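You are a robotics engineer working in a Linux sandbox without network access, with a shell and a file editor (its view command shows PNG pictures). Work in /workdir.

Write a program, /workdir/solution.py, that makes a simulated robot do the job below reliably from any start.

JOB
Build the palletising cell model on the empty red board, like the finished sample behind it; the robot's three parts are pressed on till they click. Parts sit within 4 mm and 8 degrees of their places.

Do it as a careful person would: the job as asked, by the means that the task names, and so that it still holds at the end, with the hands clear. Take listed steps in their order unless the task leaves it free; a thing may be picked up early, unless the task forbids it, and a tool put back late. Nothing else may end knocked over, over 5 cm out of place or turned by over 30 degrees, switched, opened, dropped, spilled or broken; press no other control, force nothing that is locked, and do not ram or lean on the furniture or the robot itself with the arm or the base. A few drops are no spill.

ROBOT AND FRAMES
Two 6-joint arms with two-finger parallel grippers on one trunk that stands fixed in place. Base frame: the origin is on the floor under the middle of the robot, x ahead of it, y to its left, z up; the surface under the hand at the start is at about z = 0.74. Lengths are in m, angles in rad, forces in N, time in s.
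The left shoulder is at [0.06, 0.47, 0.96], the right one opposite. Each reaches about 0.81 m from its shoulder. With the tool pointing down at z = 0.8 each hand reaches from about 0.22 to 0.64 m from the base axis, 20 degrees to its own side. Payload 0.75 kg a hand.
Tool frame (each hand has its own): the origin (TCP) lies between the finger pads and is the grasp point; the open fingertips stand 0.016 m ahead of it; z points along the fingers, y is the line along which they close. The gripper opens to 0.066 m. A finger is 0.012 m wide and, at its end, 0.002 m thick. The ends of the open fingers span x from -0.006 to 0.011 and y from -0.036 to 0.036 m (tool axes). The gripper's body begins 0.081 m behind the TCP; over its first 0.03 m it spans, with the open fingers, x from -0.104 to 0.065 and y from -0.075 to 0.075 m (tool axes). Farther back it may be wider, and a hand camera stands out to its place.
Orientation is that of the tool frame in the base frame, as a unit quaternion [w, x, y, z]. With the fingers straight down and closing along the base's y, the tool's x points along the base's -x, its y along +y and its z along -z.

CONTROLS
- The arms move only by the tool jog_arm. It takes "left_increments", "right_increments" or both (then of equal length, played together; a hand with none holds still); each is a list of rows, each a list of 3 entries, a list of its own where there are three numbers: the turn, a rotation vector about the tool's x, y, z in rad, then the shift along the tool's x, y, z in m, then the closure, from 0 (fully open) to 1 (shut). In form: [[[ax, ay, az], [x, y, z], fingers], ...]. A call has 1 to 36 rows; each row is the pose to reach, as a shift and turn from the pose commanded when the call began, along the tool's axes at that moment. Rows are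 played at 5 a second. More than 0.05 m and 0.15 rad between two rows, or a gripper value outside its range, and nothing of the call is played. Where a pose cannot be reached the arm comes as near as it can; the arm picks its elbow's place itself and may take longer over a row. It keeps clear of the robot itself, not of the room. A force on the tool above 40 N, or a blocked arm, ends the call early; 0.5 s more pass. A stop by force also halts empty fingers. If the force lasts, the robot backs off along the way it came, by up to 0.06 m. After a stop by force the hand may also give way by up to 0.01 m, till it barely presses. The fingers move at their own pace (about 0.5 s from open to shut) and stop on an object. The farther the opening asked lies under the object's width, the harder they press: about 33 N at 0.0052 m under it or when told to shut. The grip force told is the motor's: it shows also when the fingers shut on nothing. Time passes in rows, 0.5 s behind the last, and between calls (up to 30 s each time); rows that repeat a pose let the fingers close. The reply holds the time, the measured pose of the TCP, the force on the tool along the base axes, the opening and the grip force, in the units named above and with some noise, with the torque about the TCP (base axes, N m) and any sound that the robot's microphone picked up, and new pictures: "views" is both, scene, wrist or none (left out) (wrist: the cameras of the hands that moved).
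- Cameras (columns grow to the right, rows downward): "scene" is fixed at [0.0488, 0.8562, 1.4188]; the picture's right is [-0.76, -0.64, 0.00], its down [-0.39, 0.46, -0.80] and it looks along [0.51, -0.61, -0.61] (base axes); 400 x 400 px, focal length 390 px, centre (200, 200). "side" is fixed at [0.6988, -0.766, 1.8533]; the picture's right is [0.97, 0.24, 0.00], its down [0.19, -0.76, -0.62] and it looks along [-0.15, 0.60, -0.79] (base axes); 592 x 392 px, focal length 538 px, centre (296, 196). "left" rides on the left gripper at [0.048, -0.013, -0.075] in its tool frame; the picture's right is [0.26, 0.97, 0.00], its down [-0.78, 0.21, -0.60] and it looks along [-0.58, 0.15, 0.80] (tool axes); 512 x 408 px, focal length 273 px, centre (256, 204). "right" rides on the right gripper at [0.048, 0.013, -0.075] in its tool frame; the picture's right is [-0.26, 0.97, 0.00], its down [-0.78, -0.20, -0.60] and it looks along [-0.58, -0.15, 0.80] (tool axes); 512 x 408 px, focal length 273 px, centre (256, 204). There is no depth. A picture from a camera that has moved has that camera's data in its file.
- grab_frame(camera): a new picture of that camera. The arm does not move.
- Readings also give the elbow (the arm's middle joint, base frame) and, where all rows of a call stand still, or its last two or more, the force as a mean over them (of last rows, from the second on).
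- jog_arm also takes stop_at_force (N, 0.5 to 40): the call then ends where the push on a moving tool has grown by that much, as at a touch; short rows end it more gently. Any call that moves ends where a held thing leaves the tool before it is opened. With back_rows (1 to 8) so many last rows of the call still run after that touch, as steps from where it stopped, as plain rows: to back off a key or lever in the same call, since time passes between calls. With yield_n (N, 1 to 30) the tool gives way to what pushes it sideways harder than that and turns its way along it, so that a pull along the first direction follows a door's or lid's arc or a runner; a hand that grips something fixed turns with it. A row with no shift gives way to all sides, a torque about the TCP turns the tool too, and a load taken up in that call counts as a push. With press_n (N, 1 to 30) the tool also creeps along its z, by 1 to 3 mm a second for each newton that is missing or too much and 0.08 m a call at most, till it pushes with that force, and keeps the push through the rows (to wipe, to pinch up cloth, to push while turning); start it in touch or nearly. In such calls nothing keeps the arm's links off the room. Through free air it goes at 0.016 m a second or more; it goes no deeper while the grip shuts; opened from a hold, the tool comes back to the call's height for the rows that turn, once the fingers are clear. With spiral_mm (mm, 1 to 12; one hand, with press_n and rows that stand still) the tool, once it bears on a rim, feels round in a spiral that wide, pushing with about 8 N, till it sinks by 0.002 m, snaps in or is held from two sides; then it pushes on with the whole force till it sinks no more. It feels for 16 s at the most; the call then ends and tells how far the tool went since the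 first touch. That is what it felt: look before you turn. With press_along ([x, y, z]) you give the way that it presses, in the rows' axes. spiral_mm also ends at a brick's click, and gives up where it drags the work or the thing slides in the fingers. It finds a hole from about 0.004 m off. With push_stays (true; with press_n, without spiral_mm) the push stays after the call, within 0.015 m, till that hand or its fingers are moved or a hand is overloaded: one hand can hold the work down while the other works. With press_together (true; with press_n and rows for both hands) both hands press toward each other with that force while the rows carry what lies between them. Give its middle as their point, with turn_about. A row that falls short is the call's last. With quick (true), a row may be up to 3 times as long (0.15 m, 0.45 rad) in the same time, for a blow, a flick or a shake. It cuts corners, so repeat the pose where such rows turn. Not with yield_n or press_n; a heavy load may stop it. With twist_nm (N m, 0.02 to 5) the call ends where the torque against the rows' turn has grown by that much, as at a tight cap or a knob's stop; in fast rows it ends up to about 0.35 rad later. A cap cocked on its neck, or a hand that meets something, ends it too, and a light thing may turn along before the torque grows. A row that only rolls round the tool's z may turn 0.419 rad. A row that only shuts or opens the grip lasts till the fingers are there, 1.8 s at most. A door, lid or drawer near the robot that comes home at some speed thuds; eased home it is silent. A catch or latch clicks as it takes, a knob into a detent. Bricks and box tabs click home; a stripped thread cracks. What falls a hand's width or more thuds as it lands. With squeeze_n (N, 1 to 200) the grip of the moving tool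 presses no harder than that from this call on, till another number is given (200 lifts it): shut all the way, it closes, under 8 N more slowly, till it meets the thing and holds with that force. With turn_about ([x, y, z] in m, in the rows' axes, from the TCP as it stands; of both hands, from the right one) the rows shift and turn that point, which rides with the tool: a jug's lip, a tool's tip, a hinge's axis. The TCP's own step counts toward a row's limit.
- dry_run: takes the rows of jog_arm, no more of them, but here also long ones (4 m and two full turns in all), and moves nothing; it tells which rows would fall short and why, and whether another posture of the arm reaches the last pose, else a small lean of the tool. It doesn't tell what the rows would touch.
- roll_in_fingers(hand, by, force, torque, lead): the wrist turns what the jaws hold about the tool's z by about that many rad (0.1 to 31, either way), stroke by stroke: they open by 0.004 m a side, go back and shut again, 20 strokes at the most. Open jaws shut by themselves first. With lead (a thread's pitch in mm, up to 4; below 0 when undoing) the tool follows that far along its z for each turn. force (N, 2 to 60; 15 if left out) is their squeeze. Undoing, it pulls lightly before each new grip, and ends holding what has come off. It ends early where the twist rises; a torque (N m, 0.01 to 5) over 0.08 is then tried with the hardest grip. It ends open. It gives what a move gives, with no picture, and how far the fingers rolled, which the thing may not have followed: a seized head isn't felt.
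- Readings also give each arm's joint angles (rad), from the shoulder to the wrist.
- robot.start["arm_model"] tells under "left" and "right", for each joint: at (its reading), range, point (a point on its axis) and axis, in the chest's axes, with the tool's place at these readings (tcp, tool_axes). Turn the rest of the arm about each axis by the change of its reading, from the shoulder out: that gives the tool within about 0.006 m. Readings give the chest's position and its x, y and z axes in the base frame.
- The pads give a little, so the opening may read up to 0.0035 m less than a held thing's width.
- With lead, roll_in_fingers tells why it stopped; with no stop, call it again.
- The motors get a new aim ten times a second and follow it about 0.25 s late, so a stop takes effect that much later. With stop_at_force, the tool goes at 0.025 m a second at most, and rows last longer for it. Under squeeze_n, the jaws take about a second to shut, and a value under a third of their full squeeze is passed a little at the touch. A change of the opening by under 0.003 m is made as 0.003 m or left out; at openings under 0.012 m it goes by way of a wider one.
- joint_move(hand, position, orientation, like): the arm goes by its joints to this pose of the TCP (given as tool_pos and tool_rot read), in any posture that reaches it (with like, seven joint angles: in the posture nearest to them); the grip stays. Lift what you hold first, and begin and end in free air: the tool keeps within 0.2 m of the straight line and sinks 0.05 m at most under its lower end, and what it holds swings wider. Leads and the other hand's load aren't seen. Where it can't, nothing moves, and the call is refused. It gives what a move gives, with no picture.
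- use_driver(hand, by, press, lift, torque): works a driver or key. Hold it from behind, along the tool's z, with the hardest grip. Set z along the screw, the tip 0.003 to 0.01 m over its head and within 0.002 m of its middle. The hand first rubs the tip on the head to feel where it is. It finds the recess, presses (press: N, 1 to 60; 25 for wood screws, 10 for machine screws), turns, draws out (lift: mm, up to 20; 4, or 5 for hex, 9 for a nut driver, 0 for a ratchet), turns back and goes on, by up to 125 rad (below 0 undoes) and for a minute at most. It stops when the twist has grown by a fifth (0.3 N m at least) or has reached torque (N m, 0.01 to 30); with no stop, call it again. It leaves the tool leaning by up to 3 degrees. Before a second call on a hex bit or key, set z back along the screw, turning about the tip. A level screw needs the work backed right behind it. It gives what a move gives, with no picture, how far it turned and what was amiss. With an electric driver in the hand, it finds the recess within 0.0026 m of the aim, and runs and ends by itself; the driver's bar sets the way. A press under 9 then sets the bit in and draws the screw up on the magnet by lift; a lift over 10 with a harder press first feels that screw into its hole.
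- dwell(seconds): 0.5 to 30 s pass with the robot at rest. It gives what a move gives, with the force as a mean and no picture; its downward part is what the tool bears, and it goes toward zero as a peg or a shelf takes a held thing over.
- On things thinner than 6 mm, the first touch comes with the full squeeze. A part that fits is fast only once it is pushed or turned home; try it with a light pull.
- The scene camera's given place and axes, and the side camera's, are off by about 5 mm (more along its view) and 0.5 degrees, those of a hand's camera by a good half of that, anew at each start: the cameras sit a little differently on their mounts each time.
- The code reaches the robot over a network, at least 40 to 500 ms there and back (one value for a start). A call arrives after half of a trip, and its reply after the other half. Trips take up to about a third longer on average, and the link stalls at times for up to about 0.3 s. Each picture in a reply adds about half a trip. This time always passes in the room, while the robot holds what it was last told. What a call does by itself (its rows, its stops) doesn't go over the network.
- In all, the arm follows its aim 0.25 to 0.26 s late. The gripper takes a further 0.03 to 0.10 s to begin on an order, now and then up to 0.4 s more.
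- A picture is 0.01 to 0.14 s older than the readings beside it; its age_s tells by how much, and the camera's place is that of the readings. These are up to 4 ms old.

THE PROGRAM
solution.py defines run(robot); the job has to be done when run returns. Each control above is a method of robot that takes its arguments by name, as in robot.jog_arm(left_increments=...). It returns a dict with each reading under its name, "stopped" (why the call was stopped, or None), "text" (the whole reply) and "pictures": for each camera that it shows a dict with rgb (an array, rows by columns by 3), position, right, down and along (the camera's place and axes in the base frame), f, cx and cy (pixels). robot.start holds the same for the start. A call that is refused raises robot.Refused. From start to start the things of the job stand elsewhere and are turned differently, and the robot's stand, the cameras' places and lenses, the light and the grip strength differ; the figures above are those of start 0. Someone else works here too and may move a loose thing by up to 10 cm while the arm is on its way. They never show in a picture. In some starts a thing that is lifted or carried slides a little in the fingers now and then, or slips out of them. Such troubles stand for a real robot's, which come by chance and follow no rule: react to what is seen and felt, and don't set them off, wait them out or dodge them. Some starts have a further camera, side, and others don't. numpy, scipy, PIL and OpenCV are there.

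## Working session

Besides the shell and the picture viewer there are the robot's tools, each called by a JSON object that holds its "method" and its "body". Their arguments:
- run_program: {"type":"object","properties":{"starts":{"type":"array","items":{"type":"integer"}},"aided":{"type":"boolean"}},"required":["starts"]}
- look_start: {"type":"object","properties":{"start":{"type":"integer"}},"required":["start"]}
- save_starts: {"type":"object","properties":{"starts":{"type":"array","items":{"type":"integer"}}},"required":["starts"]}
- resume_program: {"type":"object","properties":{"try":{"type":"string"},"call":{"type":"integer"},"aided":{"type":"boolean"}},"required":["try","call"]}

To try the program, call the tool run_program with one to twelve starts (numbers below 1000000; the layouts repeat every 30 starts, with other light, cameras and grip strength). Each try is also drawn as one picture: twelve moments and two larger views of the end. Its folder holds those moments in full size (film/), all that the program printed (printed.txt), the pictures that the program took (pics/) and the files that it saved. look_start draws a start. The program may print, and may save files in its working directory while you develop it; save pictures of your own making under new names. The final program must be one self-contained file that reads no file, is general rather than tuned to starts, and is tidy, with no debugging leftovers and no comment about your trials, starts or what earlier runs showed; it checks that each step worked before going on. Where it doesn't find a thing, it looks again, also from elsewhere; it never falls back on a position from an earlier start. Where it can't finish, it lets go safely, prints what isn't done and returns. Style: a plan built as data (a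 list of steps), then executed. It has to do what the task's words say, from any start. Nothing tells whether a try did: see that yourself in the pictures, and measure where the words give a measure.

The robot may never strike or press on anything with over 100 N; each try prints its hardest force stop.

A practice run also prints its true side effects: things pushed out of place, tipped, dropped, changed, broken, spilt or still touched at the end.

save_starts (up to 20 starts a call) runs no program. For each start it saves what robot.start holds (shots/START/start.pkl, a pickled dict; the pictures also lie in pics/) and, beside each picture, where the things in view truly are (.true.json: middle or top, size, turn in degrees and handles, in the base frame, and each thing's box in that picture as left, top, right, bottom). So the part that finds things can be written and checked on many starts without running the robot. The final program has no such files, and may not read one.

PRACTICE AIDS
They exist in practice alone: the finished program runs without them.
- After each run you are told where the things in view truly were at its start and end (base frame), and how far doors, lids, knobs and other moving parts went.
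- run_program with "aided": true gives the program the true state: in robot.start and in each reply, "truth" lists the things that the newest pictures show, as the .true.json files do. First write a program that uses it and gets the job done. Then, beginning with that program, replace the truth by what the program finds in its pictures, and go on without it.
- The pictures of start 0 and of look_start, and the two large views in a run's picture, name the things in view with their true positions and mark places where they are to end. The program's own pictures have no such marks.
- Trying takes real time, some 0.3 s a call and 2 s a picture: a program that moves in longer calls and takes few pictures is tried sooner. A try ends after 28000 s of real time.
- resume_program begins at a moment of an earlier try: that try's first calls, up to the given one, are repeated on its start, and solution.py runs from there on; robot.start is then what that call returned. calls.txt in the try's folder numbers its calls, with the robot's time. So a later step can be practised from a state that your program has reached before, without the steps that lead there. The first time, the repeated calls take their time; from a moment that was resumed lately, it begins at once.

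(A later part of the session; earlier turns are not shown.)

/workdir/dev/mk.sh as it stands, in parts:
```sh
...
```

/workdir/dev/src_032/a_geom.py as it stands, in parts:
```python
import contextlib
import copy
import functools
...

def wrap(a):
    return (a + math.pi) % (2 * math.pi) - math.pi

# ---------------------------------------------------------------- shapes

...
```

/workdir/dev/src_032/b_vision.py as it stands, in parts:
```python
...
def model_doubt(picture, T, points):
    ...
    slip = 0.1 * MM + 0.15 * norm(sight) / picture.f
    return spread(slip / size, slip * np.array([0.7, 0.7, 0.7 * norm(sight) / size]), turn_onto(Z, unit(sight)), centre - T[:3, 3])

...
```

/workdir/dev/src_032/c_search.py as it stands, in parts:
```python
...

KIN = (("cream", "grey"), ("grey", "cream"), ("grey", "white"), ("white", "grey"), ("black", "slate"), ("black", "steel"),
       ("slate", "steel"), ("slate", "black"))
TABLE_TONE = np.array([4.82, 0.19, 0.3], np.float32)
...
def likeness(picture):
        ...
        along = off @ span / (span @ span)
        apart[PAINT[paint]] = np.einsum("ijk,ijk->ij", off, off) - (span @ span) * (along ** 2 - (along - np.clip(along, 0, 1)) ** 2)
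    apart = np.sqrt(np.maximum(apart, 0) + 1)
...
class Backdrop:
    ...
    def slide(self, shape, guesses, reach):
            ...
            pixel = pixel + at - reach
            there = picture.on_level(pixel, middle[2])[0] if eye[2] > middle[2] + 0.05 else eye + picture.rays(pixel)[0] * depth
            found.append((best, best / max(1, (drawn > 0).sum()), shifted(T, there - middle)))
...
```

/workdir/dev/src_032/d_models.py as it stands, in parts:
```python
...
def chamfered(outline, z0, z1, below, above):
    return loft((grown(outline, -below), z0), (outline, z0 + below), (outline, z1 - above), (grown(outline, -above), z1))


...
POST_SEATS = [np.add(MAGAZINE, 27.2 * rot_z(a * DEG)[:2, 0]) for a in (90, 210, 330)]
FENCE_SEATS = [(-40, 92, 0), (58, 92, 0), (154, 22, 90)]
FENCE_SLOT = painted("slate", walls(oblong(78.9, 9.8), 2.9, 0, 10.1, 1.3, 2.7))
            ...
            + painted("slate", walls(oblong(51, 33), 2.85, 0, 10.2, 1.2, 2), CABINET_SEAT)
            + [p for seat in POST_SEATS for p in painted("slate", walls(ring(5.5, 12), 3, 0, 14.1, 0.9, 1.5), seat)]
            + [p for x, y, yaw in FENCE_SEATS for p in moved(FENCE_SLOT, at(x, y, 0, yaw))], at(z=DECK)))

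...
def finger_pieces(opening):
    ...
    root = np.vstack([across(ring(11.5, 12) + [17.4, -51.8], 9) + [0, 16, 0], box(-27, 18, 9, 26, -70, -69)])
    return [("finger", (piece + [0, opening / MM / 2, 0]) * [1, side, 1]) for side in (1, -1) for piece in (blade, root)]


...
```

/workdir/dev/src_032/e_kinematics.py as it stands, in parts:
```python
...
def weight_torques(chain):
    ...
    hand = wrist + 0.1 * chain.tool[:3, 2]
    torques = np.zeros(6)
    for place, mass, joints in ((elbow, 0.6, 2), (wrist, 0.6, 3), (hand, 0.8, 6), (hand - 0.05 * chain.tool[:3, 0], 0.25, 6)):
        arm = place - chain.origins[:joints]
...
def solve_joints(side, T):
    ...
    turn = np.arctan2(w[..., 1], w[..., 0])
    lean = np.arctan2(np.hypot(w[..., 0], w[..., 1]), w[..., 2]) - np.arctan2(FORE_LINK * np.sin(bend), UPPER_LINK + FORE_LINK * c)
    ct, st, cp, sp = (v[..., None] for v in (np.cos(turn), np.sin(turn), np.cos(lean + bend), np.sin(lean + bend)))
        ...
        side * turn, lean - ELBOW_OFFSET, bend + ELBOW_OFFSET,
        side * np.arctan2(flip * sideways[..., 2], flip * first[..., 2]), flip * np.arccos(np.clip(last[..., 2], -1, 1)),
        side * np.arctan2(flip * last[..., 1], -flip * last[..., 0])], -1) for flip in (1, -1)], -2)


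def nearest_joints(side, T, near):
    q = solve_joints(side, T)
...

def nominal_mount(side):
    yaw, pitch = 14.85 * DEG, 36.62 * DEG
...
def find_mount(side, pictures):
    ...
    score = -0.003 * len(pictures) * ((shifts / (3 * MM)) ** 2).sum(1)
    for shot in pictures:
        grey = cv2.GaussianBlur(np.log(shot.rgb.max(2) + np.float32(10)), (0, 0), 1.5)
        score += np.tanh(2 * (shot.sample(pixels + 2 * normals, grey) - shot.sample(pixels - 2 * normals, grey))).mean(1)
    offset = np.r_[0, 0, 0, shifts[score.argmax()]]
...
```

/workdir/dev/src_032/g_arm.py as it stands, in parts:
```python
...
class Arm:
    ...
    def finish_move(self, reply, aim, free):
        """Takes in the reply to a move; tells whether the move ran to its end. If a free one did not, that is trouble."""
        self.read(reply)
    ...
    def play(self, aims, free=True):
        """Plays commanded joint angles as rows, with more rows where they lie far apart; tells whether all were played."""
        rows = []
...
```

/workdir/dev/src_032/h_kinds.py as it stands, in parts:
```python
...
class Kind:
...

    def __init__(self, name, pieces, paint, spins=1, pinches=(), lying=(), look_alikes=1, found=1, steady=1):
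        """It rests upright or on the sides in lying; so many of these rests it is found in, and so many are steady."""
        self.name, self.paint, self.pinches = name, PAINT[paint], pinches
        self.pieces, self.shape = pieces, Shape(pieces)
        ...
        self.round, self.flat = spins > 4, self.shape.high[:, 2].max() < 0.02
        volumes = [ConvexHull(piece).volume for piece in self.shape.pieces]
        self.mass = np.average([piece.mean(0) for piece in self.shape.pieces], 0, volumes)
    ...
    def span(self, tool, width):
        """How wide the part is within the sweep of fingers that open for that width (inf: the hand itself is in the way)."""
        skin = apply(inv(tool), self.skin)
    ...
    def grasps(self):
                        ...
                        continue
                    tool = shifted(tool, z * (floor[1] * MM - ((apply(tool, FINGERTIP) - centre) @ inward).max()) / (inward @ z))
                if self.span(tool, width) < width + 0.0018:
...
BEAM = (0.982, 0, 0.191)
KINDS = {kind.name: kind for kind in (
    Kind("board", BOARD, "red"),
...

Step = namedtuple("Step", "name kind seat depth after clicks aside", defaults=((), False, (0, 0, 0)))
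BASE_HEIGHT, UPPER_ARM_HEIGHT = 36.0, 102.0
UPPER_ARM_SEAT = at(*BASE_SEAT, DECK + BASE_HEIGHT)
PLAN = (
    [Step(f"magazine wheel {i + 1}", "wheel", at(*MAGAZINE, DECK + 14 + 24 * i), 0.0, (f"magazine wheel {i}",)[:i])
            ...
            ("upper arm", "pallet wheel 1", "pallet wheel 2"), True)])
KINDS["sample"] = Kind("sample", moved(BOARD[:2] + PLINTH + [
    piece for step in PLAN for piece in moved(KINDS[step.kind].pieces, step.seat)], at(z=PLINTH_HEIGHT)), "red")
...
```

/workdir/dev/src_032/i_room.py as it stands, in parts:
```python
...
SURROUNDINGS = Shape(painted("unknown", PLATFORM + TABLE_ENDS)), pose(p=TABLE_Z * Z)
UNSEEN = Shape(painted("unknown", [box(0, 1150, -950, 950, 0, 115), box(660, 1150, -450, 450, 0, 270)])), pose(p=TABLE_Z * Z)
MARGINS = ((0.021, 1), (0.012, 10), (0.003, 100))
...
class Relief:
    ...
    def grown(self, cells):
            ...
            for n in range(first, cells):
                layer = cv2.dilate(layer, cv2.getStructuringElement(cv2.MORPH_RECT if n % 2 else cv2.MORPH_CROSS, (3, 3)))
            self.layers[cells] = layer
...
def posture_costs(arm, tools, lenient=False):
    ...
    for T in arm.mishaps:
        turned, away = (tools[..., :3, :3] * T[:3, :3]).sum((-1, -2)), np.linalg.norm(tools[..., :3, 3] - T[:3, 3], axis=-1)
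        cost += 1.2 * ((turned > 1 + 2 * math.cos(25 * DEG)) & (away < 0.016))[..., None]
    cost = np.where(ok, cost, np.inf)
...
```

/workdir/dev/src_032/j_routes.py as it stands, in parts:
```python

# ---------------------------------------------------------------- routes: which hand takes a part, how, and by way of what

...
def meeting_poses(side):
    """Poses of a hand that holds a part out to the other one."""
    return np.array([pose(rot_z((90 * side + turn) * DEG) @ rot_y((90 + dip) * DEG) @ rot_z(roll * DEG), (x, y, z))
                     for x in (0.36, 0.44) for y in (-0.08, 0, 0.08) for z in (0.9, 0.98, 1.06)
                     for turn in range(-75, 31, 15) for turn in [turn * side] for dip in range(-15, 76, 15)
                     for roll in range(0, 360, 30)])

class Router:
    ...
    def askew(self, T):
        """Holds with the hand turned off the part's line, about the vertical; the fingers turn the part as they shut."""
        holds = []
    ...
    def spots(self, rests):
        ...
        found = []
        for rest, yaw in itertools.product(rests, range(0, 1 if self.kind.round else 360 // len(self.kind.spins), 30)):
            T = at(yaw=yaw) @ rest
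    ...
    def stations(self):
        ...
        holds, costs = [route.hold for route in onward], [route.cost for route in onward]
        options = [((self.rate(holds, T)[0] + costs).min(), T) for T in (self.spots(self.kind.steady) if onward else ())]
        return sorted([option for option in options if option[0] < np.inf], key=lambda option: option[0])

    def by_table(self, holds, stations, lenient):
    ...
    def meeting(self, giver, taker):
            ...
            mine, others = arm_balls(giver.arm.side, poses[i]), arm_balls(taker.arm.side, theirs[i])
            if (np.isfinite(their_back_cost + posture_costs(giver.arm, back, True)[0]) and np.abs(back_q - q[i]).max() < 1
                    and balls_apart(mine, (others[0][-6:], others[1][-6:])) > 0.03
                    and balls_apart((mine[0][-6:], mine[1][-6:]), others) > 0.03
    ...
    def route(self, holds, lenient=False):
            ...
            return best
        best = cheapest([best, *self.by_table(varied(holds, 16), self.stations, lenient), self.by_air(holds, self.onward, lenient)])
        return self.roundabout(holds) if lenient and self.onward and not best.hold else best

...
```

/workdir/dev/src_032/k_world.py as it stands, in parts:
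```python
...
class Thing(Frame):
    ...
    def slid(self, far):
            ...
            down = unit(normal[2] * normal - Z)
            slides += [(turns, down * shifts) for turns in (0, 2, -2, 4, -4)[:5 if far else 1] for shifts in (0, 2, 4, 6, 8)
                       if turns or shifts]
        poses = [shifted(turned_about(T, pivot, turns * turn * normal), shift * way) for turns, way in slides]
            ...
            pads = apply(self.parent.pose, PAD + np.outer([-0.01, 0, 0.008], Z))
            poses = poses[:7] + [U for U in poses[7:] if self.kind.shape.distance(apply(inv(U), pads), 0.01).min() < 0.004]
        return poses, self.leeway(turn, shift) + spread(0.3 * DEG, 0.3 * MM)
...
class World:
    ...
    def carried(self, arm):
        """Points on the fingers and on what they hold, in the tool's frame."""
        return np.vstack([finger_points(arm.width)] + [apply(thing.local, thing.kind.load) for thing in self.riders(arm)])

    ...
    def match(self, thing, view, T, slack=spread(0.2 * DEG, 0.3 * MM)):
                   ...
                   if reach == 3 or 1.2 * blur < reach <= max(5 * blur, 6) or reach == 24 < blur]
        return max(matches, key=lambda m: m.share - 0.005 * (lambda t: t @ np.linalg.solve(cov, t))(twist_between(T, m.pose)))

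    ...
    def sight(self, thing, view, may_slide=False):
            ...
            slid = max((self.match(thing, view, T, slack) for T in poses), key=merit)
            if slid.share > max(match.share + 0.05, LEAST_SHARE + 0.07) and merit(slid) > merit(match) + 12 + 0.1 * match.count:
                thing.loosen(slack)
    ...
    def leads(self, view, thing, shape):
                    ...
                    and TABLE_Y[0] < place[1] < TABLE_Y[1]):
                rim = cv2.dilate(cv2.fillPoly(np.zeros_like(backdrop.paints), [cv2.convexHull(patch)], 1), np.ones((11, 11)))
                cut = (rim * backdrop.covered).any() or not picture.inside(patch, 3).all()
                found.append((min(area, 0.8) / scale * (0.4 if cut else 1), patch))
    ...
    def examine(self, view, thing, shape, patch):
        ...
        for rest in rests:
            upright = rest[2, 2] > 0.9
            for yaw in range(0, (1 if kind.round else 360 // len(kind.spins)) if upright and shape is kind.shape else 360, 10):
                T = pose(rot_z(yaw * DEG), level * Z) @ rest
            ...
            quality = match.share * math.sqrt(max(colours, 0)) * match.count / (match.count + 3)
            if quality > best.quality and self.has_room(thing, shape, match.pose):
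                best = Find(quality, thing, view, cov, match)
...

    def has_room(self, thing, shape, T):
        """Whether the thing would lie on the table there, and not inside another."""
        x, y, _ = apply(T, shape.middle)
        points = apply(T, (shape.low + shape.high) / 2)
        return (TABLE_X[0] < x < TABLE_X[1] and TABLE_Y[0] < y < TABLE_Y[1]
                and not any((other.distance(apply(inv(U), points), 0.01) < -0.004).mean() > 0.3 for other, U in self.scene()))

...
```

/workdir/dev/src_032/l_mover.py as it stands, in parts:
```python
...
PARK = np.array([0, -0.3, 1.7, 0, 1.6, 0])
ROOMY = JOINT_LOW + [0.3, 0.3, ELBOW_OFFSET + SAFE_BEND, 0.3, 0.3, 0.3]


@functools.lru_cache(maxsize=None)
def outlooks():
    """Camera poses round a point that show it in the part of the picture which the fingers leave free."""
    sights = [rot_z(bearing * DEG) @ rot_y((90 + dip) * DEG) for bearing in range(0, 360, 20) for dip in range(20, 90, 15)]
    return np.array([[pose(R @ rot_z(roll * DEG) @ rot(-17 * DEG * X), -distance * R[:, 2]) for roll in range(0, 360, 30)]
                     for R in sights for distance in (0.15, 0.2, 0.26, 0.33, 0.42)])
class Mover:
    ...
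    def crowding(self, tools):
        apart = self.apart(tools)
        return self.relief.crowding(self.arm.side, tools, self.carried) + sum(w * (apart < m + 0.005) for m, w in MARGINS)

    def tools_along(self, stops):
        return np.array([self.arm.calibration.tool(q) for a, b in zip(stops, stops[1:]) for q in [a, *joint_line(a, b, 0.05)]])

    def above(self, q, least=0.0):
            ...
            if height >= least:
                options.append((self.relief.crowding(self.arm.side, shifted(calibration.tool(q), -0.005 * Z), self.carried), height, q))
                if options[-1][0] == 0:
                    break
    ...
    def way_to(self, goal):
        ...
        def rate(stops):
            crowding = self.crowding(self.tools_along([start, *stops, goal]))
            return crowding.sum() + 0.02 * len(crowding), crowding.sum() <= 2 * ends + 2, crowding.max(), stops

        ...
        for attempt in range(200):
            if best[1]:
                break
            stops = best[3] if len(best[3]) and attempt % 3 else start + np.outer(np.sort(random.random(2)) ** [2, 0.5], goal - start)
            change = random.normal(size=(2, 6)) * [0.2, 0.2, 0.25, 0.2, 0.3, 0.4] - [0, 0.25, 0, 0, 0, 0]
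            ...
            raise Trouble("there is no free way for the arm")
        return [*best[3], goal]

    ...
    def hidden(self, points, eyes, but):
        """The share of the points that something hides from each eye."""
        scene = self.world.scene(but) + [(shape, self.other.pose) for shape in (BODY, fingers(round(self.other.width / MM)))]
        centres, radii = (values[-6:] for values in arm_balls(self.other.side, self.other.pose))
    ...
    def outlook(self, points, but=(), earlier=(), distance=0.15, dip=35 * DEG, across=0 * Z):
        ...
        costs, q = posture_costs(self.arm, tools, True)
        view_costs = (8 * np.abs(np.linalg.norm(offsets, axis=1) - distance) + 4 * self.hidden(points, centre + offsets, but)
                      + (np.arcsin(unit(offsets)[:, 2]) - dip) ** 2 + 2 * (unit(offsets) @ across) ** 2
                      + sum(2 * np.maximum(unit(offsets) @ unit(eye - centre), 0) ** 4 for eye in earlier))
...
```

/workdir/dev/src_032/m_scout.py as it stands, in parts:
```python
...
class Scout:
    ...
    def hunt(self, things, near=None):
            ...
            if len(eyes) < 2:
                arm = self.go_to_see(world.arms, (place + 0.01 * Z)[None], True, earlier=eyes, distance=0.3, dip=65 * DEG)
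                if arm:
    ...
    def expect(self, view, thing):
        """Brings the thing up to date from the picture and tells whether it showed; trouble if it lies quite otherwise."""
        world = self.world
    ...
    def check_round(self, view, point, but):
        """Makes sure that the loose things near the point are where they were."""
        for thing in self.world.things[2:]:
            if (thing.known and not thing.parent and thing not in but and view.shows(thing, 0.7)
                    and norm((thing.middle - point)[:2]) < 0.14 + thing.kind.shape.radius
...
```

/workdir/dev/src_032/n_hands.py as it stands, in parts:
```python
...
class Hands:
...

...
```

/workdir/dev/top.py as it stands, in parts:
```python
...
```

```bash
cd /workdir && cat dev/ed.py && cat > /tmp/e4.py <<'E'
exec(open('/workdir/dev/ed.py').read())
between('src/a_geom.py','PAINTS = {','PAINT = {name','''PAINTS = {
    "unknown": ((0, 0, 0), (0, 0, 0), 0),
    "finger": ((0, 0, 0), (0, 0, 0), 0),
    "table": ((0.05, 0, 0), (-0.7, 0, -0.03), 1),
    "red": ((-0.08, 0.65, -0.33), (-0.8, 0.58, -0.33), 2),
    "slate": ((-0.25, -0.21, -0.36), (-0.85, -0.19, -0.35), 1.2),
    "black": ((-0.7, -0.2, -0.34), (-1.6, -0.13, -0.29), 1.4),
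    "cream": ((0.5, -0.16, -0.17), (-0.3, -0.11, -0.15), 1),
    "grey": ((0.48, -0.19, -0.24), (-0.35, -0.14, -0.19), 1),
    "cheese": ((0.34, -0.01, 0.06), (-0.35, 0.12, 0.3), 1.2),
    "yellow": ((0.1, -0.01, 0.72), (-0.85, 0.03, 0.85), 2.5),
    "white": ((0.55, -0.18, -0.3), (-0.2, -0.16, -0.27), 1),
    "green": ((0, -0.75, 0.35), (-0.5, -0.7, 0.3), 3),
    "amber": ((0.1, 0.17, 0.7), (-0.4, 0.25, 0.8), 2),
    "steel": ((0.4, -0.2, -0.33), (-0.5, -0.19, -0.33), 1.2),
}
''')
E
grep -n "def between" -A8 dev/ed.py
```

```text
def sub(f,a,b,n=1):
    f='/workdir/'+f;s=open(f).read();assert s.count(a)>=1,(f,a);open(f,'w').write(s.replace(a,b) if n==0 else s.replace(a,b,n))
def between(f,a,b,new):
    f='/workdir/'+f;s=open(f).read();i=s.index(a);j=s.index(b,i+1) if b else len(s);open(f,'w').write(s[:i]+new+s[j:])
3:def between(f,a,b,new):
4-    f='/workdir/'+f;s=open(f).read();i=s.index(a);j=s.index(b,i+1) if b else len(s);open(f,'w').write(s[:i]+new+s[j:])
```

```bash
cd /workdir && cat >> /tmp/e4.py <<'E'
A,B,C,D,E_,G,H,I,J,K,L,M,N,O=['src/'+n+'.py' for n in 'a_geom b_vision c_search d_models e_kinematics g_arm h_kinds i_room j_routes k_world l_mover m_scout n_hands o_builder'.split()]
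sub(A,'import contextlib\n','''"""Builds the palletising cell model on the red board, with both arms.

PLAN lists the steps as data, and Builder carries them out. The things are found by fitting their
shapes to the pictures of the hand cameras, which also tell how far the arms lie from their readings.
"""
import contextlib
''')
sub(B,'''    return spread(slip / size, slip * np.array([0.7, 0.7, 0.7 * norm(sight) / size]), turn_onto(Z, unit(sight)), centre - T[:3, 3])''',
'''    shift = 0.7 * slip * np.array([1, 1, norm(sight) / size])
    return spread(slip / size, shift, turn_onto(Z, unit(sight)), centre - T[:3, 3])''')
sub(C,'''("white", "grey"), ("black", "slate"), ("black", "steel"),
       ("slate", "steel")''','''("white", "grey"),
       ("black", "slate"), ("black", "steel"), ("slate", "steel")''')
sub(C,'''        apart[PAINT[paint]] = np.einsum("ijk,ijk->ij", off, off) - (span @ span) * (along ** 2 - (along - np.clip(along, 0, 1)) ** 2)''',
'''        beyond = along - np.clip(along, 0, 1)
        apart[PAINT[paint]] = np.einsum("ijk,ijk->ij", off, off) - (span @ span) * (along ** 2 - beyond ** 2)''')
sub(C,'''            there = picture.on_level(pixel, middle[2])[0] if eye[2] > middle[2] + 0.05 else eye + picture.rays(pixel)[0] * depth''',
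'''            from_above = eye[2] > middle[2] + 0.05
            there = picture.on_level(pixel, middle[2])[0] if from_above else eye + picture.rays(pixel)[0] * depth''')
sub(D,'''(outline, z0 + below), (outline, z1 - above), (grown''','''(outline, z0 + below),
                (outline, z1 - above), (grown''')
sub(D,'''[1, side, 1]) for side in (1, -1) for piece in (blade, root)]''','''[1, side, 1])
            for side in (1, -1) for piece in (blade, root)]''')
sub(E_,'''    torques = np.zeros(6)
    for place, mass, joints in ((elbow, 0.6, 2), (wrist, 0.6, 3), (hand, 0.8, 6), (hand - 0.05 * chain.tool[:3, 0], 0.25, 6)):''',
'''    motor = hand - 0.05 * chain.tool[:3, 0]
    torques = np.zeros(6)
    for place, mass, joints in ((elbow, 0.6, 2), (wrist, 0.6, 3), (hand, 0.8, 6), (motor, 0.25, 6)):''')
sub(E_,'''    lean = np.arctan2(np.hypot(w[..., 0], w[..., 1]), w[..., 2]) - np.arctan2(FORE_LINK * np.sin(bend), UPPER_LINK + FORE_LINK * c)''',
'''    lean = (np.arctan2(np.hypot(w[..., 0], w[..., 1]), w[..., 2])
            - np.arctan2(FORE_LINK * np.sin(bend), UPPER_LINK + FORE_LINK * c))''')
sub(E_,'''flip * first[..., 2]), flip * np.arccos''','''flip * first[..., 2]),
        flip * np.arccos''')
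between(E_,'def nearest_joints','def nominal_mount','')
sub(E_,'''        score += np.tanh(2 * (shot.sample(pixels + 2 * normals, grey) - shot.sample(pixels - 2 * normals, grey))).mean(1)''',
'''        outside, inside = (shot.sample(pixels + step * normals, grey) for step in (2, -2))
        score += np.tanh(2 * (outside - inside)).mean(1)''')
sub(E_,'''        for shot in pictures:
            steps = edge_peaks(shot, pixels, normals, np.tile(-PAINT_TONES[PAINT["black"]], (len(pixels), 1)), int(r) + 2)''',
'''        contrast = np.tile(-PAINT_TONES[PAINT["black"]], (len(pixels), 1))
        for shot in pictures:
            steps = edge_peaks(shot, pixels, normals, contrast, int(r) + 2)''')
between(A,'def wrap(a)','# ---------------------------------------------------------------- shapes','')
sub(G,'''Takes in the reply to a move; tells whether the move ran to its end. If a free one did not, that is trouble.''','''Takes in the reply to a move; tells whether it ran to its end. If a free one did not, that is trouble.''')
sub(G,'''Plays commanded joint angles as rows, with more rows where they lie far apart; tells whether all were played.''','''Plays joint commands as rows, with more rows where they lie far apart; tells whether all were played.''')
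sub(H,'''How wide the part is within the sweep of fingers that open for that width (inf: the hand itself is in the way).''','''How wide the part is within the sweep of fingers that open for that width (inf: the hand is in the way).''')
sub(H,'''                    tool = shifted(tool, z * (floor[1] * MM - ((apply(tool, FINGERTIP) - centre) @ inward).max()) / (inward @ z))''',
'''                    reached = ((apply(tool, FINGERTIP) - centre) @ inward).max()
                    tool = shifted(tool, z * (floor[1] * MM - reached) / (inward @ z))''')
between(H,'KINDS = {kind.name','Step = namedtuple','''PINCHES = {
    "wheel": [pinch((0, 0, 13), Y, 41), pinch((0, 0, 16), Y, 41, 0.5), pinch((8, 0, 12), Z, 24, 1.5),
              pinch((0, 0, 15), Y, 41, 1.5, short=5.5), pinch((0, 0, 13), Y, 41, 3, short=10)],
    "post": [*(pinch((0, 0, z), Y, 10, cost)
               for z, cost in ((95, 0.5), (88, 0.15), (70, 0), (50, 0), (30, 0.3), (12, 0.5))),
             *(pinch((0, 0, z), Y, 10, 1.5, (X, 3.2)) for z in (82, 55, 25))],
    "beacon": [*(pinch((0, 0, z), Y, 15) for z in (90, 78)), *(pinch((0, 0, z), Y, 12.2, 0.3) for z in (50, 32, 14)),
               pinch((0, 0, 82), Y, 15, 1.5, (X, 5)), pinch((0, 0, 45), Y, 12.2, 1.5, (X, 4.5))],
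    "pallet": [*(pinch((0, y, z), X, 56, abs(y) / 60 + (z - 12) / 8) for y in (0, -20, 20, -38, 38) for z in (12, 15)),
               *(pinch((x, y, 7.8), Z, 16, 1.5) for x, y in ((18, 0), (0, 38)))],
    "fence": [*(pinch((x, 0, z), Y, 9, cost) for x, z, cost in (
                  (0, 75, 0), (-18, 75, 0.1), (18, 75, 0.1), (-34, 75, 0.2), (34, 75, 0.2), (-35, 55, 0.4),
                  (35, 55, 0.4), (-35, 32, 0.5), (35, 32, 0.5), (-33, 9, 0.5), (33, 9, 0.5), (0, 8, 0.5))),
              *(pinch((35.6, 0, z), X, 6.8, 2.5, (Y, -1)) for z in (41, 59)), pinch((0, 0, 77), Z, 9.9, 3, (Y, -1))],
    "cabinet": [*(pinch((x, 0, z), Y, 32, abs(x) / 60) for x in (0, -14, 14) for z in (72, 45, 16)),
                *(pinch((0, 0, z), X, 50, 0.2) for z in (72, 45, 16))],
    "base": [*spokes(27, 39.6), *(pinch((0, 0, 43), axis, 16, 0.8) for axis in (X, Y)),
             *(pinch((0, 0, 9), axis, 46, 1.0) for axis in (X, Y))],
    "upper arm": [pinch((0, 0, 40), Y, 34, 0.2), pinch((-2, 0, 66), Y, 19.6), pinch((-4, 0, 82), Y, 19.6, 0.1),
                  pinch((-6, 0, 93), Y, 19.6, 0.3), pinch((-2.7, 0, 65), BEAM, 22.6, 0.2),
                  pinch((-5.6, 0, 80), BEAM, 22.6, 0.2), pinch((-7.9, 0, 92), BEAM, 22.6, 0.4),
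                  pinch((0, 0, 6), Y, 31, 0.6), *spokes(18.3, 38.2, 0.5)[::2]],
    "forearm": [pinch((0, 0, 30.3), Y, 28.8), pinch((0, 0, 7), Y, 23.2, 0.6),
                *(pinch((x, 0, 40.5), Y, 15.4, x / 100) for x in (48, 70, 95)),
                *(pinch((x, 0, z), (-0.03, 0, 1), width, x / 100)
                  for x, z, width in ((48, 40.2, 15.4), (70, 40.8, 14.4), (95, 41.5, 13.3)))],
}
KINDS = {kind.name: kind for kind in (
    Kind("board", BOARD, "red"),
    Kind("fence rack", FENCE_RACK, "slate", spins=2),
    Kind("rod rack", ROD_RACK, "slate", spins=2),
    Kind("wheel", WHEEL, "cheese", spins=24, lying=[X]),
    Kind("post", POST, "black", spins=24, lying=[X], steady=0),
    Kind("beacon", BEACON, "white", spins=24, lying=[X], steady=0),
    Kind("pallet", PALLET, "black", spins=2, lying=[X, Y]),
    Kind("fence", FENCE, "yellow", spins=2, lying=[Y], steady=0),
    Kind("cabinet", CABINET, "grey", lying=[X, -X, Y, -Y, Z], look_alikes=2, steady=5),
    Kind("base", BASE, "black", lying=[X, -X, Y, -Y], look_alikes=4),
    Kind("upper arm", UPPER_ARM, "cream", lying=[Y, -Y, X, -X], found=3, steady=3),
    Kind("forearm", FOREARM, "cream", lying=[Y, -Y, Z], found=3, steady=3),
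)}


# ---------------------------------------------------------------- the plan

# A step: the kind of part, its seat on the board, the depth of its socket, the steps that have to come first,
# whether it has to click, and the side from which it is brought.
''')
sub(H,'spins=1, pinches=(), lying=()','spins=1, lying=()')
sub(H,'name, PAINT[paint], pinches','name, PAINT[paint], PINCHES.get(name, ())')
between(H,'PLAN = (','KINDS["sample"]','''FOREARM_SEAT = UPPER_ARM_SEAT @ at(-9.8, 0, UPPER_ARM_HEIGHT)
POST_SIDES = [(*(seat - MAGAZINE) * 0.3 * MM, 0) for seat in POST_SEATS]
PLAN = [
    Step("magazine wheel 1", "wheel", at(*MAGAZINE, DECK + 14), 0.0),
    Step("magazine wheel 2", "wheel", at(*MAGAZINE, DECK + 38), 0.0, ["magazine wheel 1"]),
    Step("magazine wheel 3", "wheel", at(*MAGAZINE, DECK + 62), 0.0, ["magazine wheel 2"]),
    Step("post 1", "post", at(*POST_SEATS[0], DECK), 0.014, ["magazine wheel 3"], aside=POST_SIDES[0]),
    Step("post 2", "post", at(*POST_SEATS[1], DECK), 0.014, ["magazine wheel 3"], aside=POST_SIDES[1]),
    Step("post 3", "post", at(*POST_SEATS[2], DECK), 0.014, ["magazine wheel 3"], aside=POST_SIDES[2]),
    Step("pallet", "pallet", at(*PALLET_SEAT, DECK), 0.005),
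    Step("pallet wheel 1", "wheel", at(*PALLET_SEAT, DECK + 16) @ at(y=24), 0.0, ["pallet"]),
    Step("pallet wheel 2", "wheel", at(*PALLET_SEAT, DECK + 16) @ at(y=-24), 0.0, ["pallet"]),
    Step("base", "base", at(*BASE_SEAT, DECK), 0.010, clicks=True),
    Step("beacon", "beacon", at(*BEACON_SEAT, DECK), 0.014),
    Step("cabinet", "cabinet", at(*CABINET_SEAT, DECK), 0.010),
    Step("fence 1", "fence", FENCE_SEATS[0], 0.010),
    Step("fence 2", "fence", FENCE_SEATS[1], 0.010),
    Step("fence 3", "fence", FENCE_SEATS[2], 0.010),
    Step("upper arm", "upper arm", UPPER_ARM_SEAT, 0.012, ["base"], clicks=True),
    Step("forearm", "forearm", FOREARM_SEAT, 0.012, ["upper arm", "pallet wheel 1", "pallet wheel 2"], clicks=True),
]
''')
sub(D,'FENCE_SEATS = [(-40, 92, 0), (58, 92, 0), (154, 22, 90)]','FENCE_SEATS = [at(-40, 92, DECK), at(58, 92, DECK), at(154, 22, DECK, 90)]')
sub(D,'''1.5), seat)]
            + [p for x, y, yaw in FENCE_SEATS for p in moved(FENCE_SLOT, at(x, y, 0, yaw))], at(z=DECK)))''','''1.5), seat)],
            at(z=DECK))
    + [p for seat in FENCE_SEATS for p in moved(FENCE_SLOT, seat)])''')
sub(I,'''UNSEEN = Shape(painted("unknown", [box(0, 1150, -950, 950, 0, 115), box(660, 1150, -450, 450, 0, 270)])), pose(p=TABLE_Z * Z)''',
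'''MAY_BE_TAKEN = [box(0, 1150, -950, 950, 0, 115), box(660, 1150, -450, 450, 0, 270)]
UNSEEN = Shape(painted("unknown", MAY_BE_TAKEN)), pose(p=TABLE_Z * Z)''')
sub(I,'''                layer = cv2.dilate(layer, cv2.getStructuringElement(cv2.MORPH_RECT if n % 2 else cv2.MORPH_CROSS, (3, 3)))''',
'''                brush = cv2.getStructuringElement(cv2.MORPH_RECT if n % 2 else cv2.MORPH_CROSS, (3, 3))
                layer = cv2.dilate(layer, brush)''')
sub(I,'''        turned, away = (tools[..., :3, :3] * T[:3, :3]).sum((-1, -2)), np.linalg.norm(tools[..., :3, 3] - T[:3, 3], axis=-1)
        cost += 1.2 * ((turned > 1 + 2 * math.cos(25 * DEG)) & (away < 0.016))[..., None]''',
'''        alike = (tools[..., :3, :3] * T[:3, :3]).sum((-1, -2)) > 1 + 2 * math.cos(25 * DEG)
        near = np.linalg.norm(tools[..., :3, 3] - T[:3, 3], axis=-1) < 0.016
        cost += 1.2 * (alike & near)[..., None]''')
sub(J,'routes: which hand takes a part, how, and by way of what','which hand takes a part, how, and by way of what')
sub(J,'''Holds with the hand turned off the part's line, about the vertical; the fingers turn the part as they shut.''','''Holds with the hand turned off the part's line; the fingers turn the part as they shut.''')
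sub(J,'''        options = [((self.rate(holds, T)[0] + costs).min(), T) for T in (self.spots(self.kind.steady) if onward else ())]''',
'''        spots = self.spots(self.kind.steady) if onward else ()
        options = [((self.rate(holds, T)[0] + costs).min(), T) for T in spots]''')
sub(J,'''[0]) and np.abs(back_q - q[i]).max() < 1''','''[0])
                    and np.abs(back_q - q[i]).max() < 1''')
sub(J,'''self.stations, lenient), self.by_air(holds''','''self.stations, lenient),
                         self.by_air(holds''')
sub(J,'''(90 * side + turn) * DEG) @ rot_y''','''side * (90 + turn) * DEG) @ rot_y''')
sub(J,'rot_z(side * (90 + turn)','rot_z(side * (90 + turn)')
sub(J,'''for turn in range(-75, 31, 15) for turn in [turn * side] for dip in range(-15, 76, 15)
                     for roll''','''for turn in range(-75, 31, 15) for dip in range(-15, 76, 15) for roll''')
sub(K,'''[:5 if far else 1] for shifts in (0, 2, 4, 6, 8)
                       if turns or shifts]''','''[:5 if far else 1]
                       for shifts in (0, 2, 4, 6, 8) if turns or shifts]''')
sub(K,'''            poses = poses[:7] + [U for U in poses[7:] if self.kind''','''            poses[7:] = [U for U in poses[7:] if self.kind''')
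sub(K,'''        return np.vstack([finger_points(arm.width)] + [apply(thing.local, thing.kind.load) for thing in self.riders(arm)])''',
'''        loads = [apply(thing.local, thing.kind.load) for thing in self.riders(arm)]
        return np.vstack([finger_points(arm.width), *loads])''')
sub(K,'''        return max(matches, key=lambda m: m.share - 0.005 * (lambda t: t @ np.linalg.solve(cov, t))(twist_between(T, m.pose)))''',
'''
        def worth(match):
            twist = twist_between(T, match.pose)
            return match.share - 0.005 * twist @ np.linalg.solve(cov, twist)

        return max(matches, key=worth)''')
sub(K,'''            if slid.share > max(match.share + 0.05, LEAST_SHARE + 0.07) and merit(slid) > merit(match) + 12 + 0.1 * match.count:''',
'''            if (slid.share > max(match.share + 0.05, LEAST_SHARE + 0.07)
                    and merit(slid) > merit(match) + 12 + 0.1 * match.count):''')
sub(K,'''                rim = cv2.dilate(cv2.fillPoly(np.zeros_like(backdrop.paints), [cv2.convexHull(patch)], 1), np.ones((11, 11)))
                cut = (rim * backdrop.covered).any() or''','''                hull = cv2.fillPoly(np.zeros_like(backdrop.paints), [cv2.convexHull(patch)], 1)
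                cut = (cv2.dilate(hull, np.ones((11, 11))) * backdrop.covered).any() or''')
sub(K,'''            upright = rest[2, 2] > 0.9
            for yaw in range(0, (1 if kind.round else 360 // len(kind.spins)) if upright and shape is kind.shape else 360, 10):''',
'''            for yaw in range(0, kind.period if rest[2, 2] > 0.9 and shape is kind.shape else 360, 10):''')
sub(J,'range(0, 1 if self.kind.round else 360 // len(self.kind.spins), 30)','range(0, self.kind.period, 30)')
sub(H,'''        volumes = [''','''        self.period = 1 if self.round else 360 // spins
        volumes = [''')
sub(K,'self.has_room(thing, shape, match.pose)','self.has_room(shape, match.pose)')
sub(K,'''    def has_room(self, thing, shape, T):
        """Whether the thing would''','''    def has_room(self, shape, T):
        """Whether a thing of that shape would''')
sub(K,'''        return (TABLE_X[0] < x < TABLE_X[1] and TABLE_Y[0] < y < TABLE_Y[1]
                and not any((other.distance(apply(inv(U), points), 0.01) < -0.004).mean() > 0.3 for other, U in self.scene()))''',
'''        sunk = ((other.distance(apply(inv(U), points), 0.01) < -0.004).mean() > 0.3 for other, U in self.scene())
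        return TABLE_X[0] < x < TABLE_X[1] and TABLE_Y[0] < y < TABLE_Y[1] and not any(sunk)''')
sub(L,'''(90 + dip) * DEG) for bearing in range(0, 360, 20) for dip in range(20, 90, 15)]''','''(90 + dip) * DEG)
              for bearing in range(0, 360, 20) for dip in range(20, 90, 15)]''')
sub(L,'''    return np.array([[pose(R @ rot_z(roll * DEG) @ rot(-17 * DEG * X), -distance * R[:, 2]) for roll in range(0, 360, 30)]''',
'''    rolls = [rot_z(roll * DEG) @ rot(-17 * DEG * X) for roll in range(0, 360, 30)]
    return np.array([[pose(R @ roll, -distance * R[:, 2]) for roll in rolls]''')
sub(L,'''        return self.relief.crowding(self.arm.side, tools, self.carried) + sum(w * (apart < m + 0.005) for m, w in MARGINS)''',
'''        return (self.relief.crowding(self.arm.side, tools, self.carried)
                + sum(weight * (apart < margin + 0.005) for margin, weight in MARGINS))''')
sub(L,'''tool(q) for a, b in zip(stops, stops[1:]) for q in''','''tool(q)
                         for a, b in zip(stops, stops[1:]) for q in''')
sub(L,'''                options.append((self.relief.crowding(self.arm.side, shifted(calibration.tool(q), -0.005 * Z), self.carried), height, q))
                if options[-1][0] == 0:''','''                crowding = self.relief.crowding(self.arm.side, shifted(calibration.tool(q), -0.005 * Z), self.carried)
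                options.append((crowding, height, q))
                if crowding == 0:''')
sub(L,'''            stops = best[3] if len(best[3]) and attempt % 3 else start + np.outer(np.sort(random.random(2)) ** [2, 0.5], goal - start)''',
'''            stops = best.stops
            if not (len(stops) and attempt % 3):
                stops = start + np.outer(np.sort(random.random(2)) ** [2, 0.5], goal - start)''')
sub(L,'return crowding.sum() + 0.02 * len(crowding), crowding.sum() <= 2 * ends + 2, crowding.max(), stops','return Way(crowding.sum() + 0.02 * len(crowding), crowding.sum() <= 2 * ends + 2, crowding.max(), stops)')
sub(L,'if best[1]:','if best.clear:');sub(L,'key=lambda option: option[0])\n        if best[2] >=','key=lambda way: way.cost)\n        if best.worst >=');sub(L,'[*best[3], goal]','[*best.stops, goal]')
sub(L,'''0.3, 0.3, 0.3]
''','''0.3, 0.3, 0.3]
Way = namedtuple("Way", "cost clear worst stops")
''')
sub(L,'''        scene = self.world.scene(but) + [(shape, self.other.pose) for shape in (BODY, fingers(round(self.other.width / MM)))]''',
'''        other_hand = [(shape, self.other.pose) for shape in (BODY, fingers(round(self.other.width / MM)))]
        scene = self.world.scene(but) + other_hand''')
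sub(L,'''- distance) + 4 * self.hidden(points''','''- distance)
                      + 4 * self.hidden(points''')
sub(M,'''[None], True, earlier=eyes, distance=0.3, dip=65 * DEG)''','''[None], blind=True,
                                     earlier=eyes, distance=0.3, dip=65 * DEG)''')
sub(M,'''Brings the thing up to date from the picture and tells whether it showed; trouble if it lies quite otherwise.''','''Updates the thing from the picture and tells whether it showed; trouble if it lies quite otherwise.''')
sub(N,'''        if hold_costs(arm, (thing.pose @ hold.tool)[None], np.array([hold.width]), world.relief([thing]), True)[0] == np.inf:''',
'''        if not self.has_room(arm, thing.pose @ hold.tool, hold.width, thing):''')
sub(N,'''    def shut_on(self''','''    def has_room(self, arm, tool, width, thing):
        """Whether the hand can take or leave the thing with the tool at that pose."""
        return hold_costs(arm, tool[None], np.array([width]), self.world.relief([thing]), True)[0] < np.inf

    def shut_on(self''')
sub(N,'''        slid = twist_between(inv(grip), inv(thing.local))
        if norm(slid[:3]) > 20 * DEG or norm(slid[3:]) > 0.006 and hold_costs(
                thing.parent, place.tool(thing, 0.002)[None], np.array([thing.parent.span]), self.world.relief(), True)[0] == np.inf:''',
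'''        arm, slid = thing.parent, twist_between(inv(grip), inv(thing.local))
        if (norm(slid[:3]) > 20 * DEG
                or norm(slid[3:]) > 0.006 and not self.has_room(arm, place.tool(thing, 0.002), arm.span, thing)):''')
sub(N,'''        variances, ways = np.linalg.eigh(self.world.belief.doubt((slopes_at(thing, foot) - slopes_at(place.support, foot))[3:5]))''',
'''        slopes = slopes_at(thing, foot) - slopes_at(place.support, foot)
        variances, ways = np.linalg.eigh(self.world.belief.doubt(slopes[3:5]))''')
between(N,'        seen, foot = self.watch([arm]','            eyes.append(world.cameras[other]','''        seen, load = self.watch([arm], thing, place), thing.kind.load
        low = apply(thing.pose, load)[:, 2] < place.goal(0.04)[2, 3]
        foot = load[low] if low.any() else load
        for views in range(3):
            doubt = self.doubt(thing, place)
            sure = views and norm(doubt) < 0.45 * MM if place.depth else norm(doubt) < 0.9 * MM
            if seen and (sure or not place.support):
                break
            if not self.scout.go_to_see([other], some(apply(thing.pose, foot)), but=[thing],
                                        dip=30 * DEG, earlier=eyes[-3:], across=unit(doubt)):
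                break
''')
sub(O,'''                    harms.append((self.access(step, [other for other in left if other is not step]) - alone[step.name], step))''',
'''                    beside = [other for other in left if other is not step]
                    harms.append((self.access(step, beside) - alone[step.name], step))''')
sub(O,'''self.world.things if thing.kind.name == step.kind and thing not in''','''self.world.things
                if thing.kind.name == step.kind and thing not in''')
sub(O,'''(lenient or all(self.access(skipped, [step]) < self.access(skipped) + 3 for skipped in ready[:i])):''','''(lenient or all(self.access(skipped, [step]) < self.access(skipped) + 3
                                                  for skipped in ready[:i])):''')
sub(O,'''        support, origin = (self.placed[below.name], self.seat(below)) if below else (self.world.board, self.world.board.pose)''',
'''        support = self.placed[below.name] if below else self.world.board
        origin = self.seat(below) if below else support.pose''')
E
python /tmp/e4.py && python dev/lint.py && grep -n "wrap(" src/*.py; sed -n 12,20p src/j_routes.py; export OMP_NUM_THREADS=1 OPENBLAS_NUM_THREADS=1; python dev/t_plan.py 120 80 35 126; grep -hE "^(120|80|35|126) " /tmp/p1.txt /tmp/p2.txt
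```

```text
k 228                 cut = (cv2.dilate(hull, np.ones((11, 11))) * backdrop.covered).any() or not picture.inside(patch, 3).all()
unused ['_', 'run']

@functools.lru_cache(maxsize=None)
def meeting_poses(side):
    """Poses of a hand that holds a part out to the other one."""
    return np.array([pose(rot_z(side * (90 + turn) * DEG) @ rot_y((90 + dip) * DEG) @ rot_z(roll * DEG), (x, y, z))
                     for x in (0.36, 0.44) for y in (-0.08, 0, 0.08) for z in (0.9, 0.98, 1.06)
                     for turn in range(-75, 31, 15) for dip in range(-15, 76, 15) for roll in range(0, 360, 30)])


120 mawh1 mawh2 mawh3 po3 po1 po2 pa pawh1 ba:T2.3 be ca fe1:P4.1 fe2:P9.7 fe3:4.5 upar:P3.5 pawh2:7.1 fo:P4.3 4+5s
80 mawh1:T2.0 mawh2:T2.0 mawh3:T2.0 po3:P5.2 po2:P5.1 po1:3.9 pa:T3.9 pawh1 pawh2 ba be ca:T2.4 fe1 fe2 fe3:P4.7 upar:P12.1 fo:P7.6 3+10s
35 mawh1 fe1:P8.7 mawh2 mawh3 po3 po1 po2 pa pawh1 pawh2:5.1 ba:T3.7 be:P5.0 ca:T4.4 fe2 fe3 upar:P3.8 fo:P5.5 3+5s
126 mawh1 mawh2 mawh3 po3 po1 po2 pa pawh1 pawh2 ba fe1:3.8 be:P5.2 fe2 fe3 upar:P4.2 fo:P5.0 ca:T7.8 3+6s
120 mawh1 mawh2 mawh3 po3 po1 po2 pa pawh1 ba:T2.3 be ca fe1:P4.1 fe2:P9.7 fe3:4.5 upar:P3.5 pawh2:7.1 fo:P4.3 3+5s
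35 mawh1 fe1:P8.7 mawh2 mawh3 po3 po1 po2 pa pawh1 pawh2:5.1 ba:T3.7 be:P5.0 ca:T4.4 fe2 fe3 upar:P3.8 fo:P5.5 3+5s
80 mawh1:T2.0 mawh2:T2.0 mawh3:T2.0 po3:P5.2 po2:P5.1 po1:3.9 pa:T3.9 pawh1 pawh2 ba be ca:T2.4 fe1 fe2 fe3:P4.7 upar:P12.1 fo:P7.6 3+10s
126 mawh1 mawh2 mawh3 po3 po1 po2 pa pawh1 pawh2 ba fe1:3.8 be:P5.2 fe2 fe3 upar:P4.2 fo:P5.0 ca:T7.8 3+6s
```

```bash
cd /workdir && export OMP_NUM_THREADS=1 OPENBLAS_NUM_THREADS=1 && cat > /tmp/e5.py <<'E'
exec(open('/workdir/dev/ed.py').read())
sub('src/k_world.py','''                cut = (cv2.dilate(hull, np.ones((11, 11))) * backdrop.covered).any() or not picture.inside(patch, 3).all()''',
'''                at_hand = (cv2.dilate(hull, np.ones((11, 11))) * backdrop.covered).any()
                cut = at_hand or not picture.inside(patch, 3).all()''')
E
python /tmp/e5.py; python dev/lint.py; cat > /tmp/c2.py <<'E'
exec(open('/workdir/dev/core.py').read())
import os
# best wrist view of the sample in each recent layout
tiles={}
for d in sorted(glob.glob('/workdir/runs/0[23]*_start*'),reverse=True):
    s=int(d.split('start')[1])
    if s%30 in tiles:continue
    best=None
    for f in sorted(glob.glob(d+'/v0[0-3]*.pkl')):
        v=pickle.load(open(f,'rb'))
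        if 'png' not in v:break
        T=[t[1] for t in pickle.load(open(d+'/lay.pkl','rb'))[0] if t[0]=='sample'] if os.path.exists(d+'/lay.pkl') else []
        if not T:break
        p=apply(inv(v['camera'])@T[0],np.array([(x,y,z) for x in(-.16,.16) for y in(-.1,.1) for z in(.08,.17)]));px=p[:,:2]/p[:,2:]*v['f']+[256,204]
        if (p[:,2]>.05).all():
            inside=((px>0)&(px<[512,408])).all(1).mean();a=np.ptp(np.clip(px,0,[512,408]),axis=0).prod()*inside**4
            if not best or a>best[0]:best=(a,v['png'],px)
    if best and best[0]>0:
        im=cv2.imdecode(best[1],1)[...,::-1];lo=np.clip(best[2].min(0)-15,0,[500,400]).astype(int);hi=np.clip(best[2].max(0)+15,10,[512,408]).astype(int)
        im=im[lo[1]:hi[1],lo[0]:hi[0]];k=min(260/im.shape[1],200/im.shape[0]);im=cv2.resize((255*(im/255.)**.7).astype(np.uint8),None,fx=k,fy=k,interpolation=cv2.INTER_CUBIC)
        t=np.zeros((200,260,3),np.uint8);t[:im.shape[0],:im.shape[1]]=im[:200,:260];cv2.putText(t,str(s%30),(3,18),0,.6,(255,255,255),2);tiles[s%30]=t
L=[tiles[k] for k in sorted(tiles)];L+=[L[0]*0]*(-len(L)%6)
cv2.imwrite('/workdir/view/a.png',np.vstack([np.hstack(L[i:i+6]) for i in range(0,len(L),6)]));print(sorted(tiles))
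E
python /tmp/c2.py
```

```text
unused ['_', 'run']
[0, 1, 2, 3, 4, 5, 6, 7, 8, 9, 10, 11, 12, 13, 14, 15, 16, 17, 19, 20, 21, 22, 23, 25, 26, 27, 28, 29]
```

View /workdir/view/a.png

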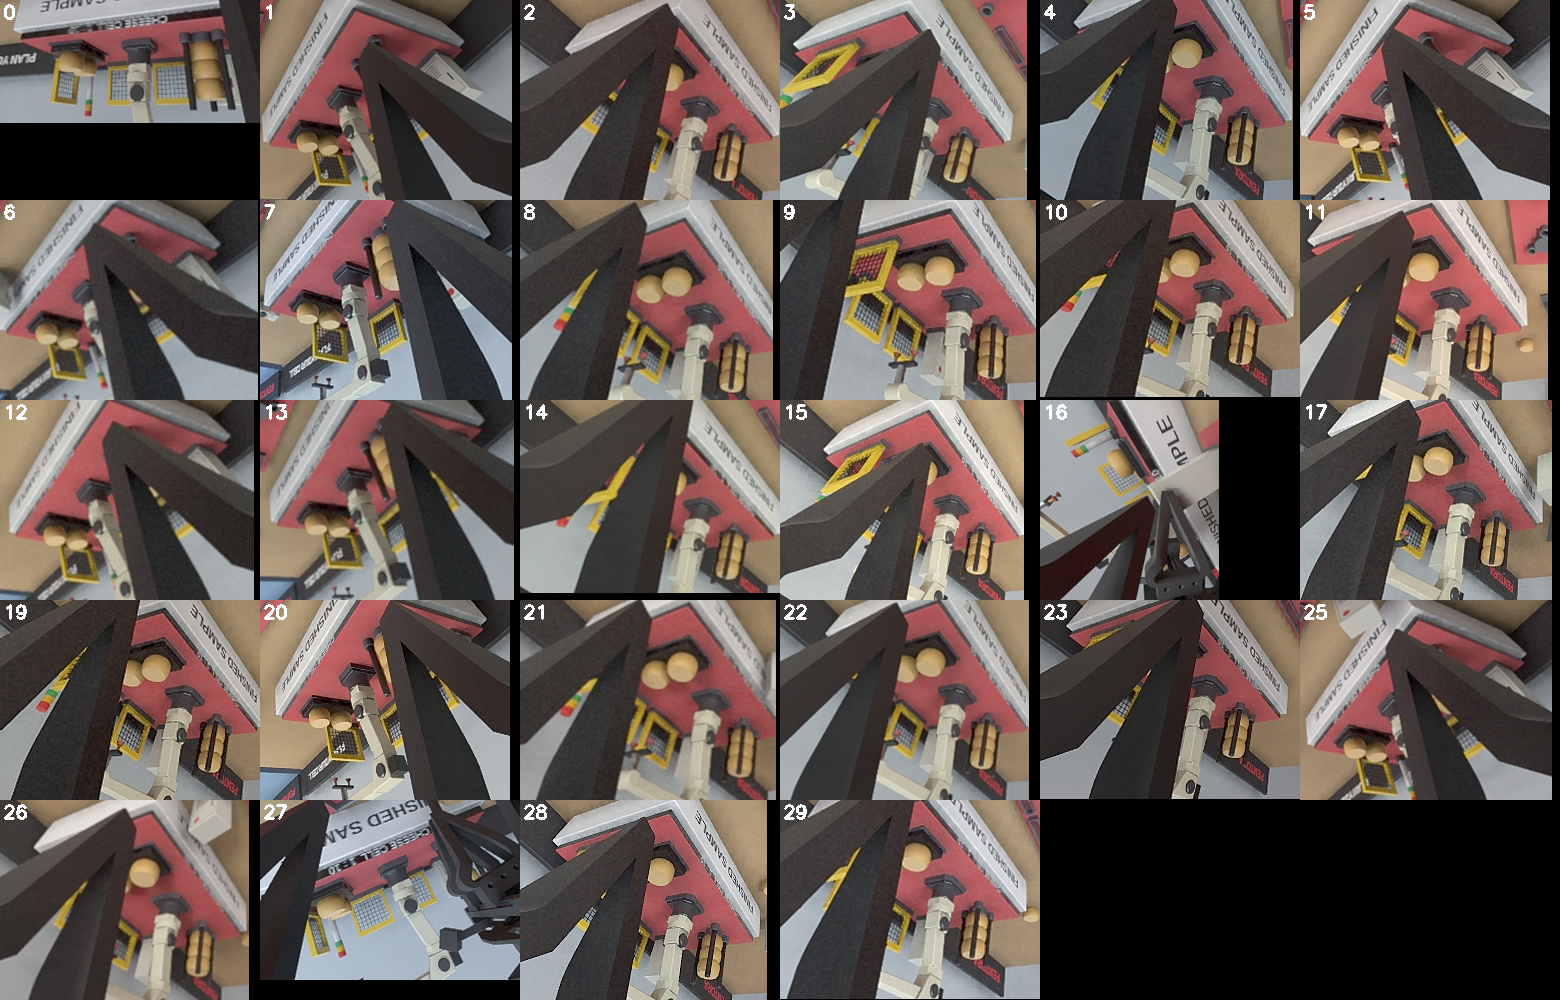

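```bash
cd /workdir && sh dev/mk.sh && df -h /workdir | tail -1
```

```text
/dev/vda        252G  9.1G   73G  12% /
```

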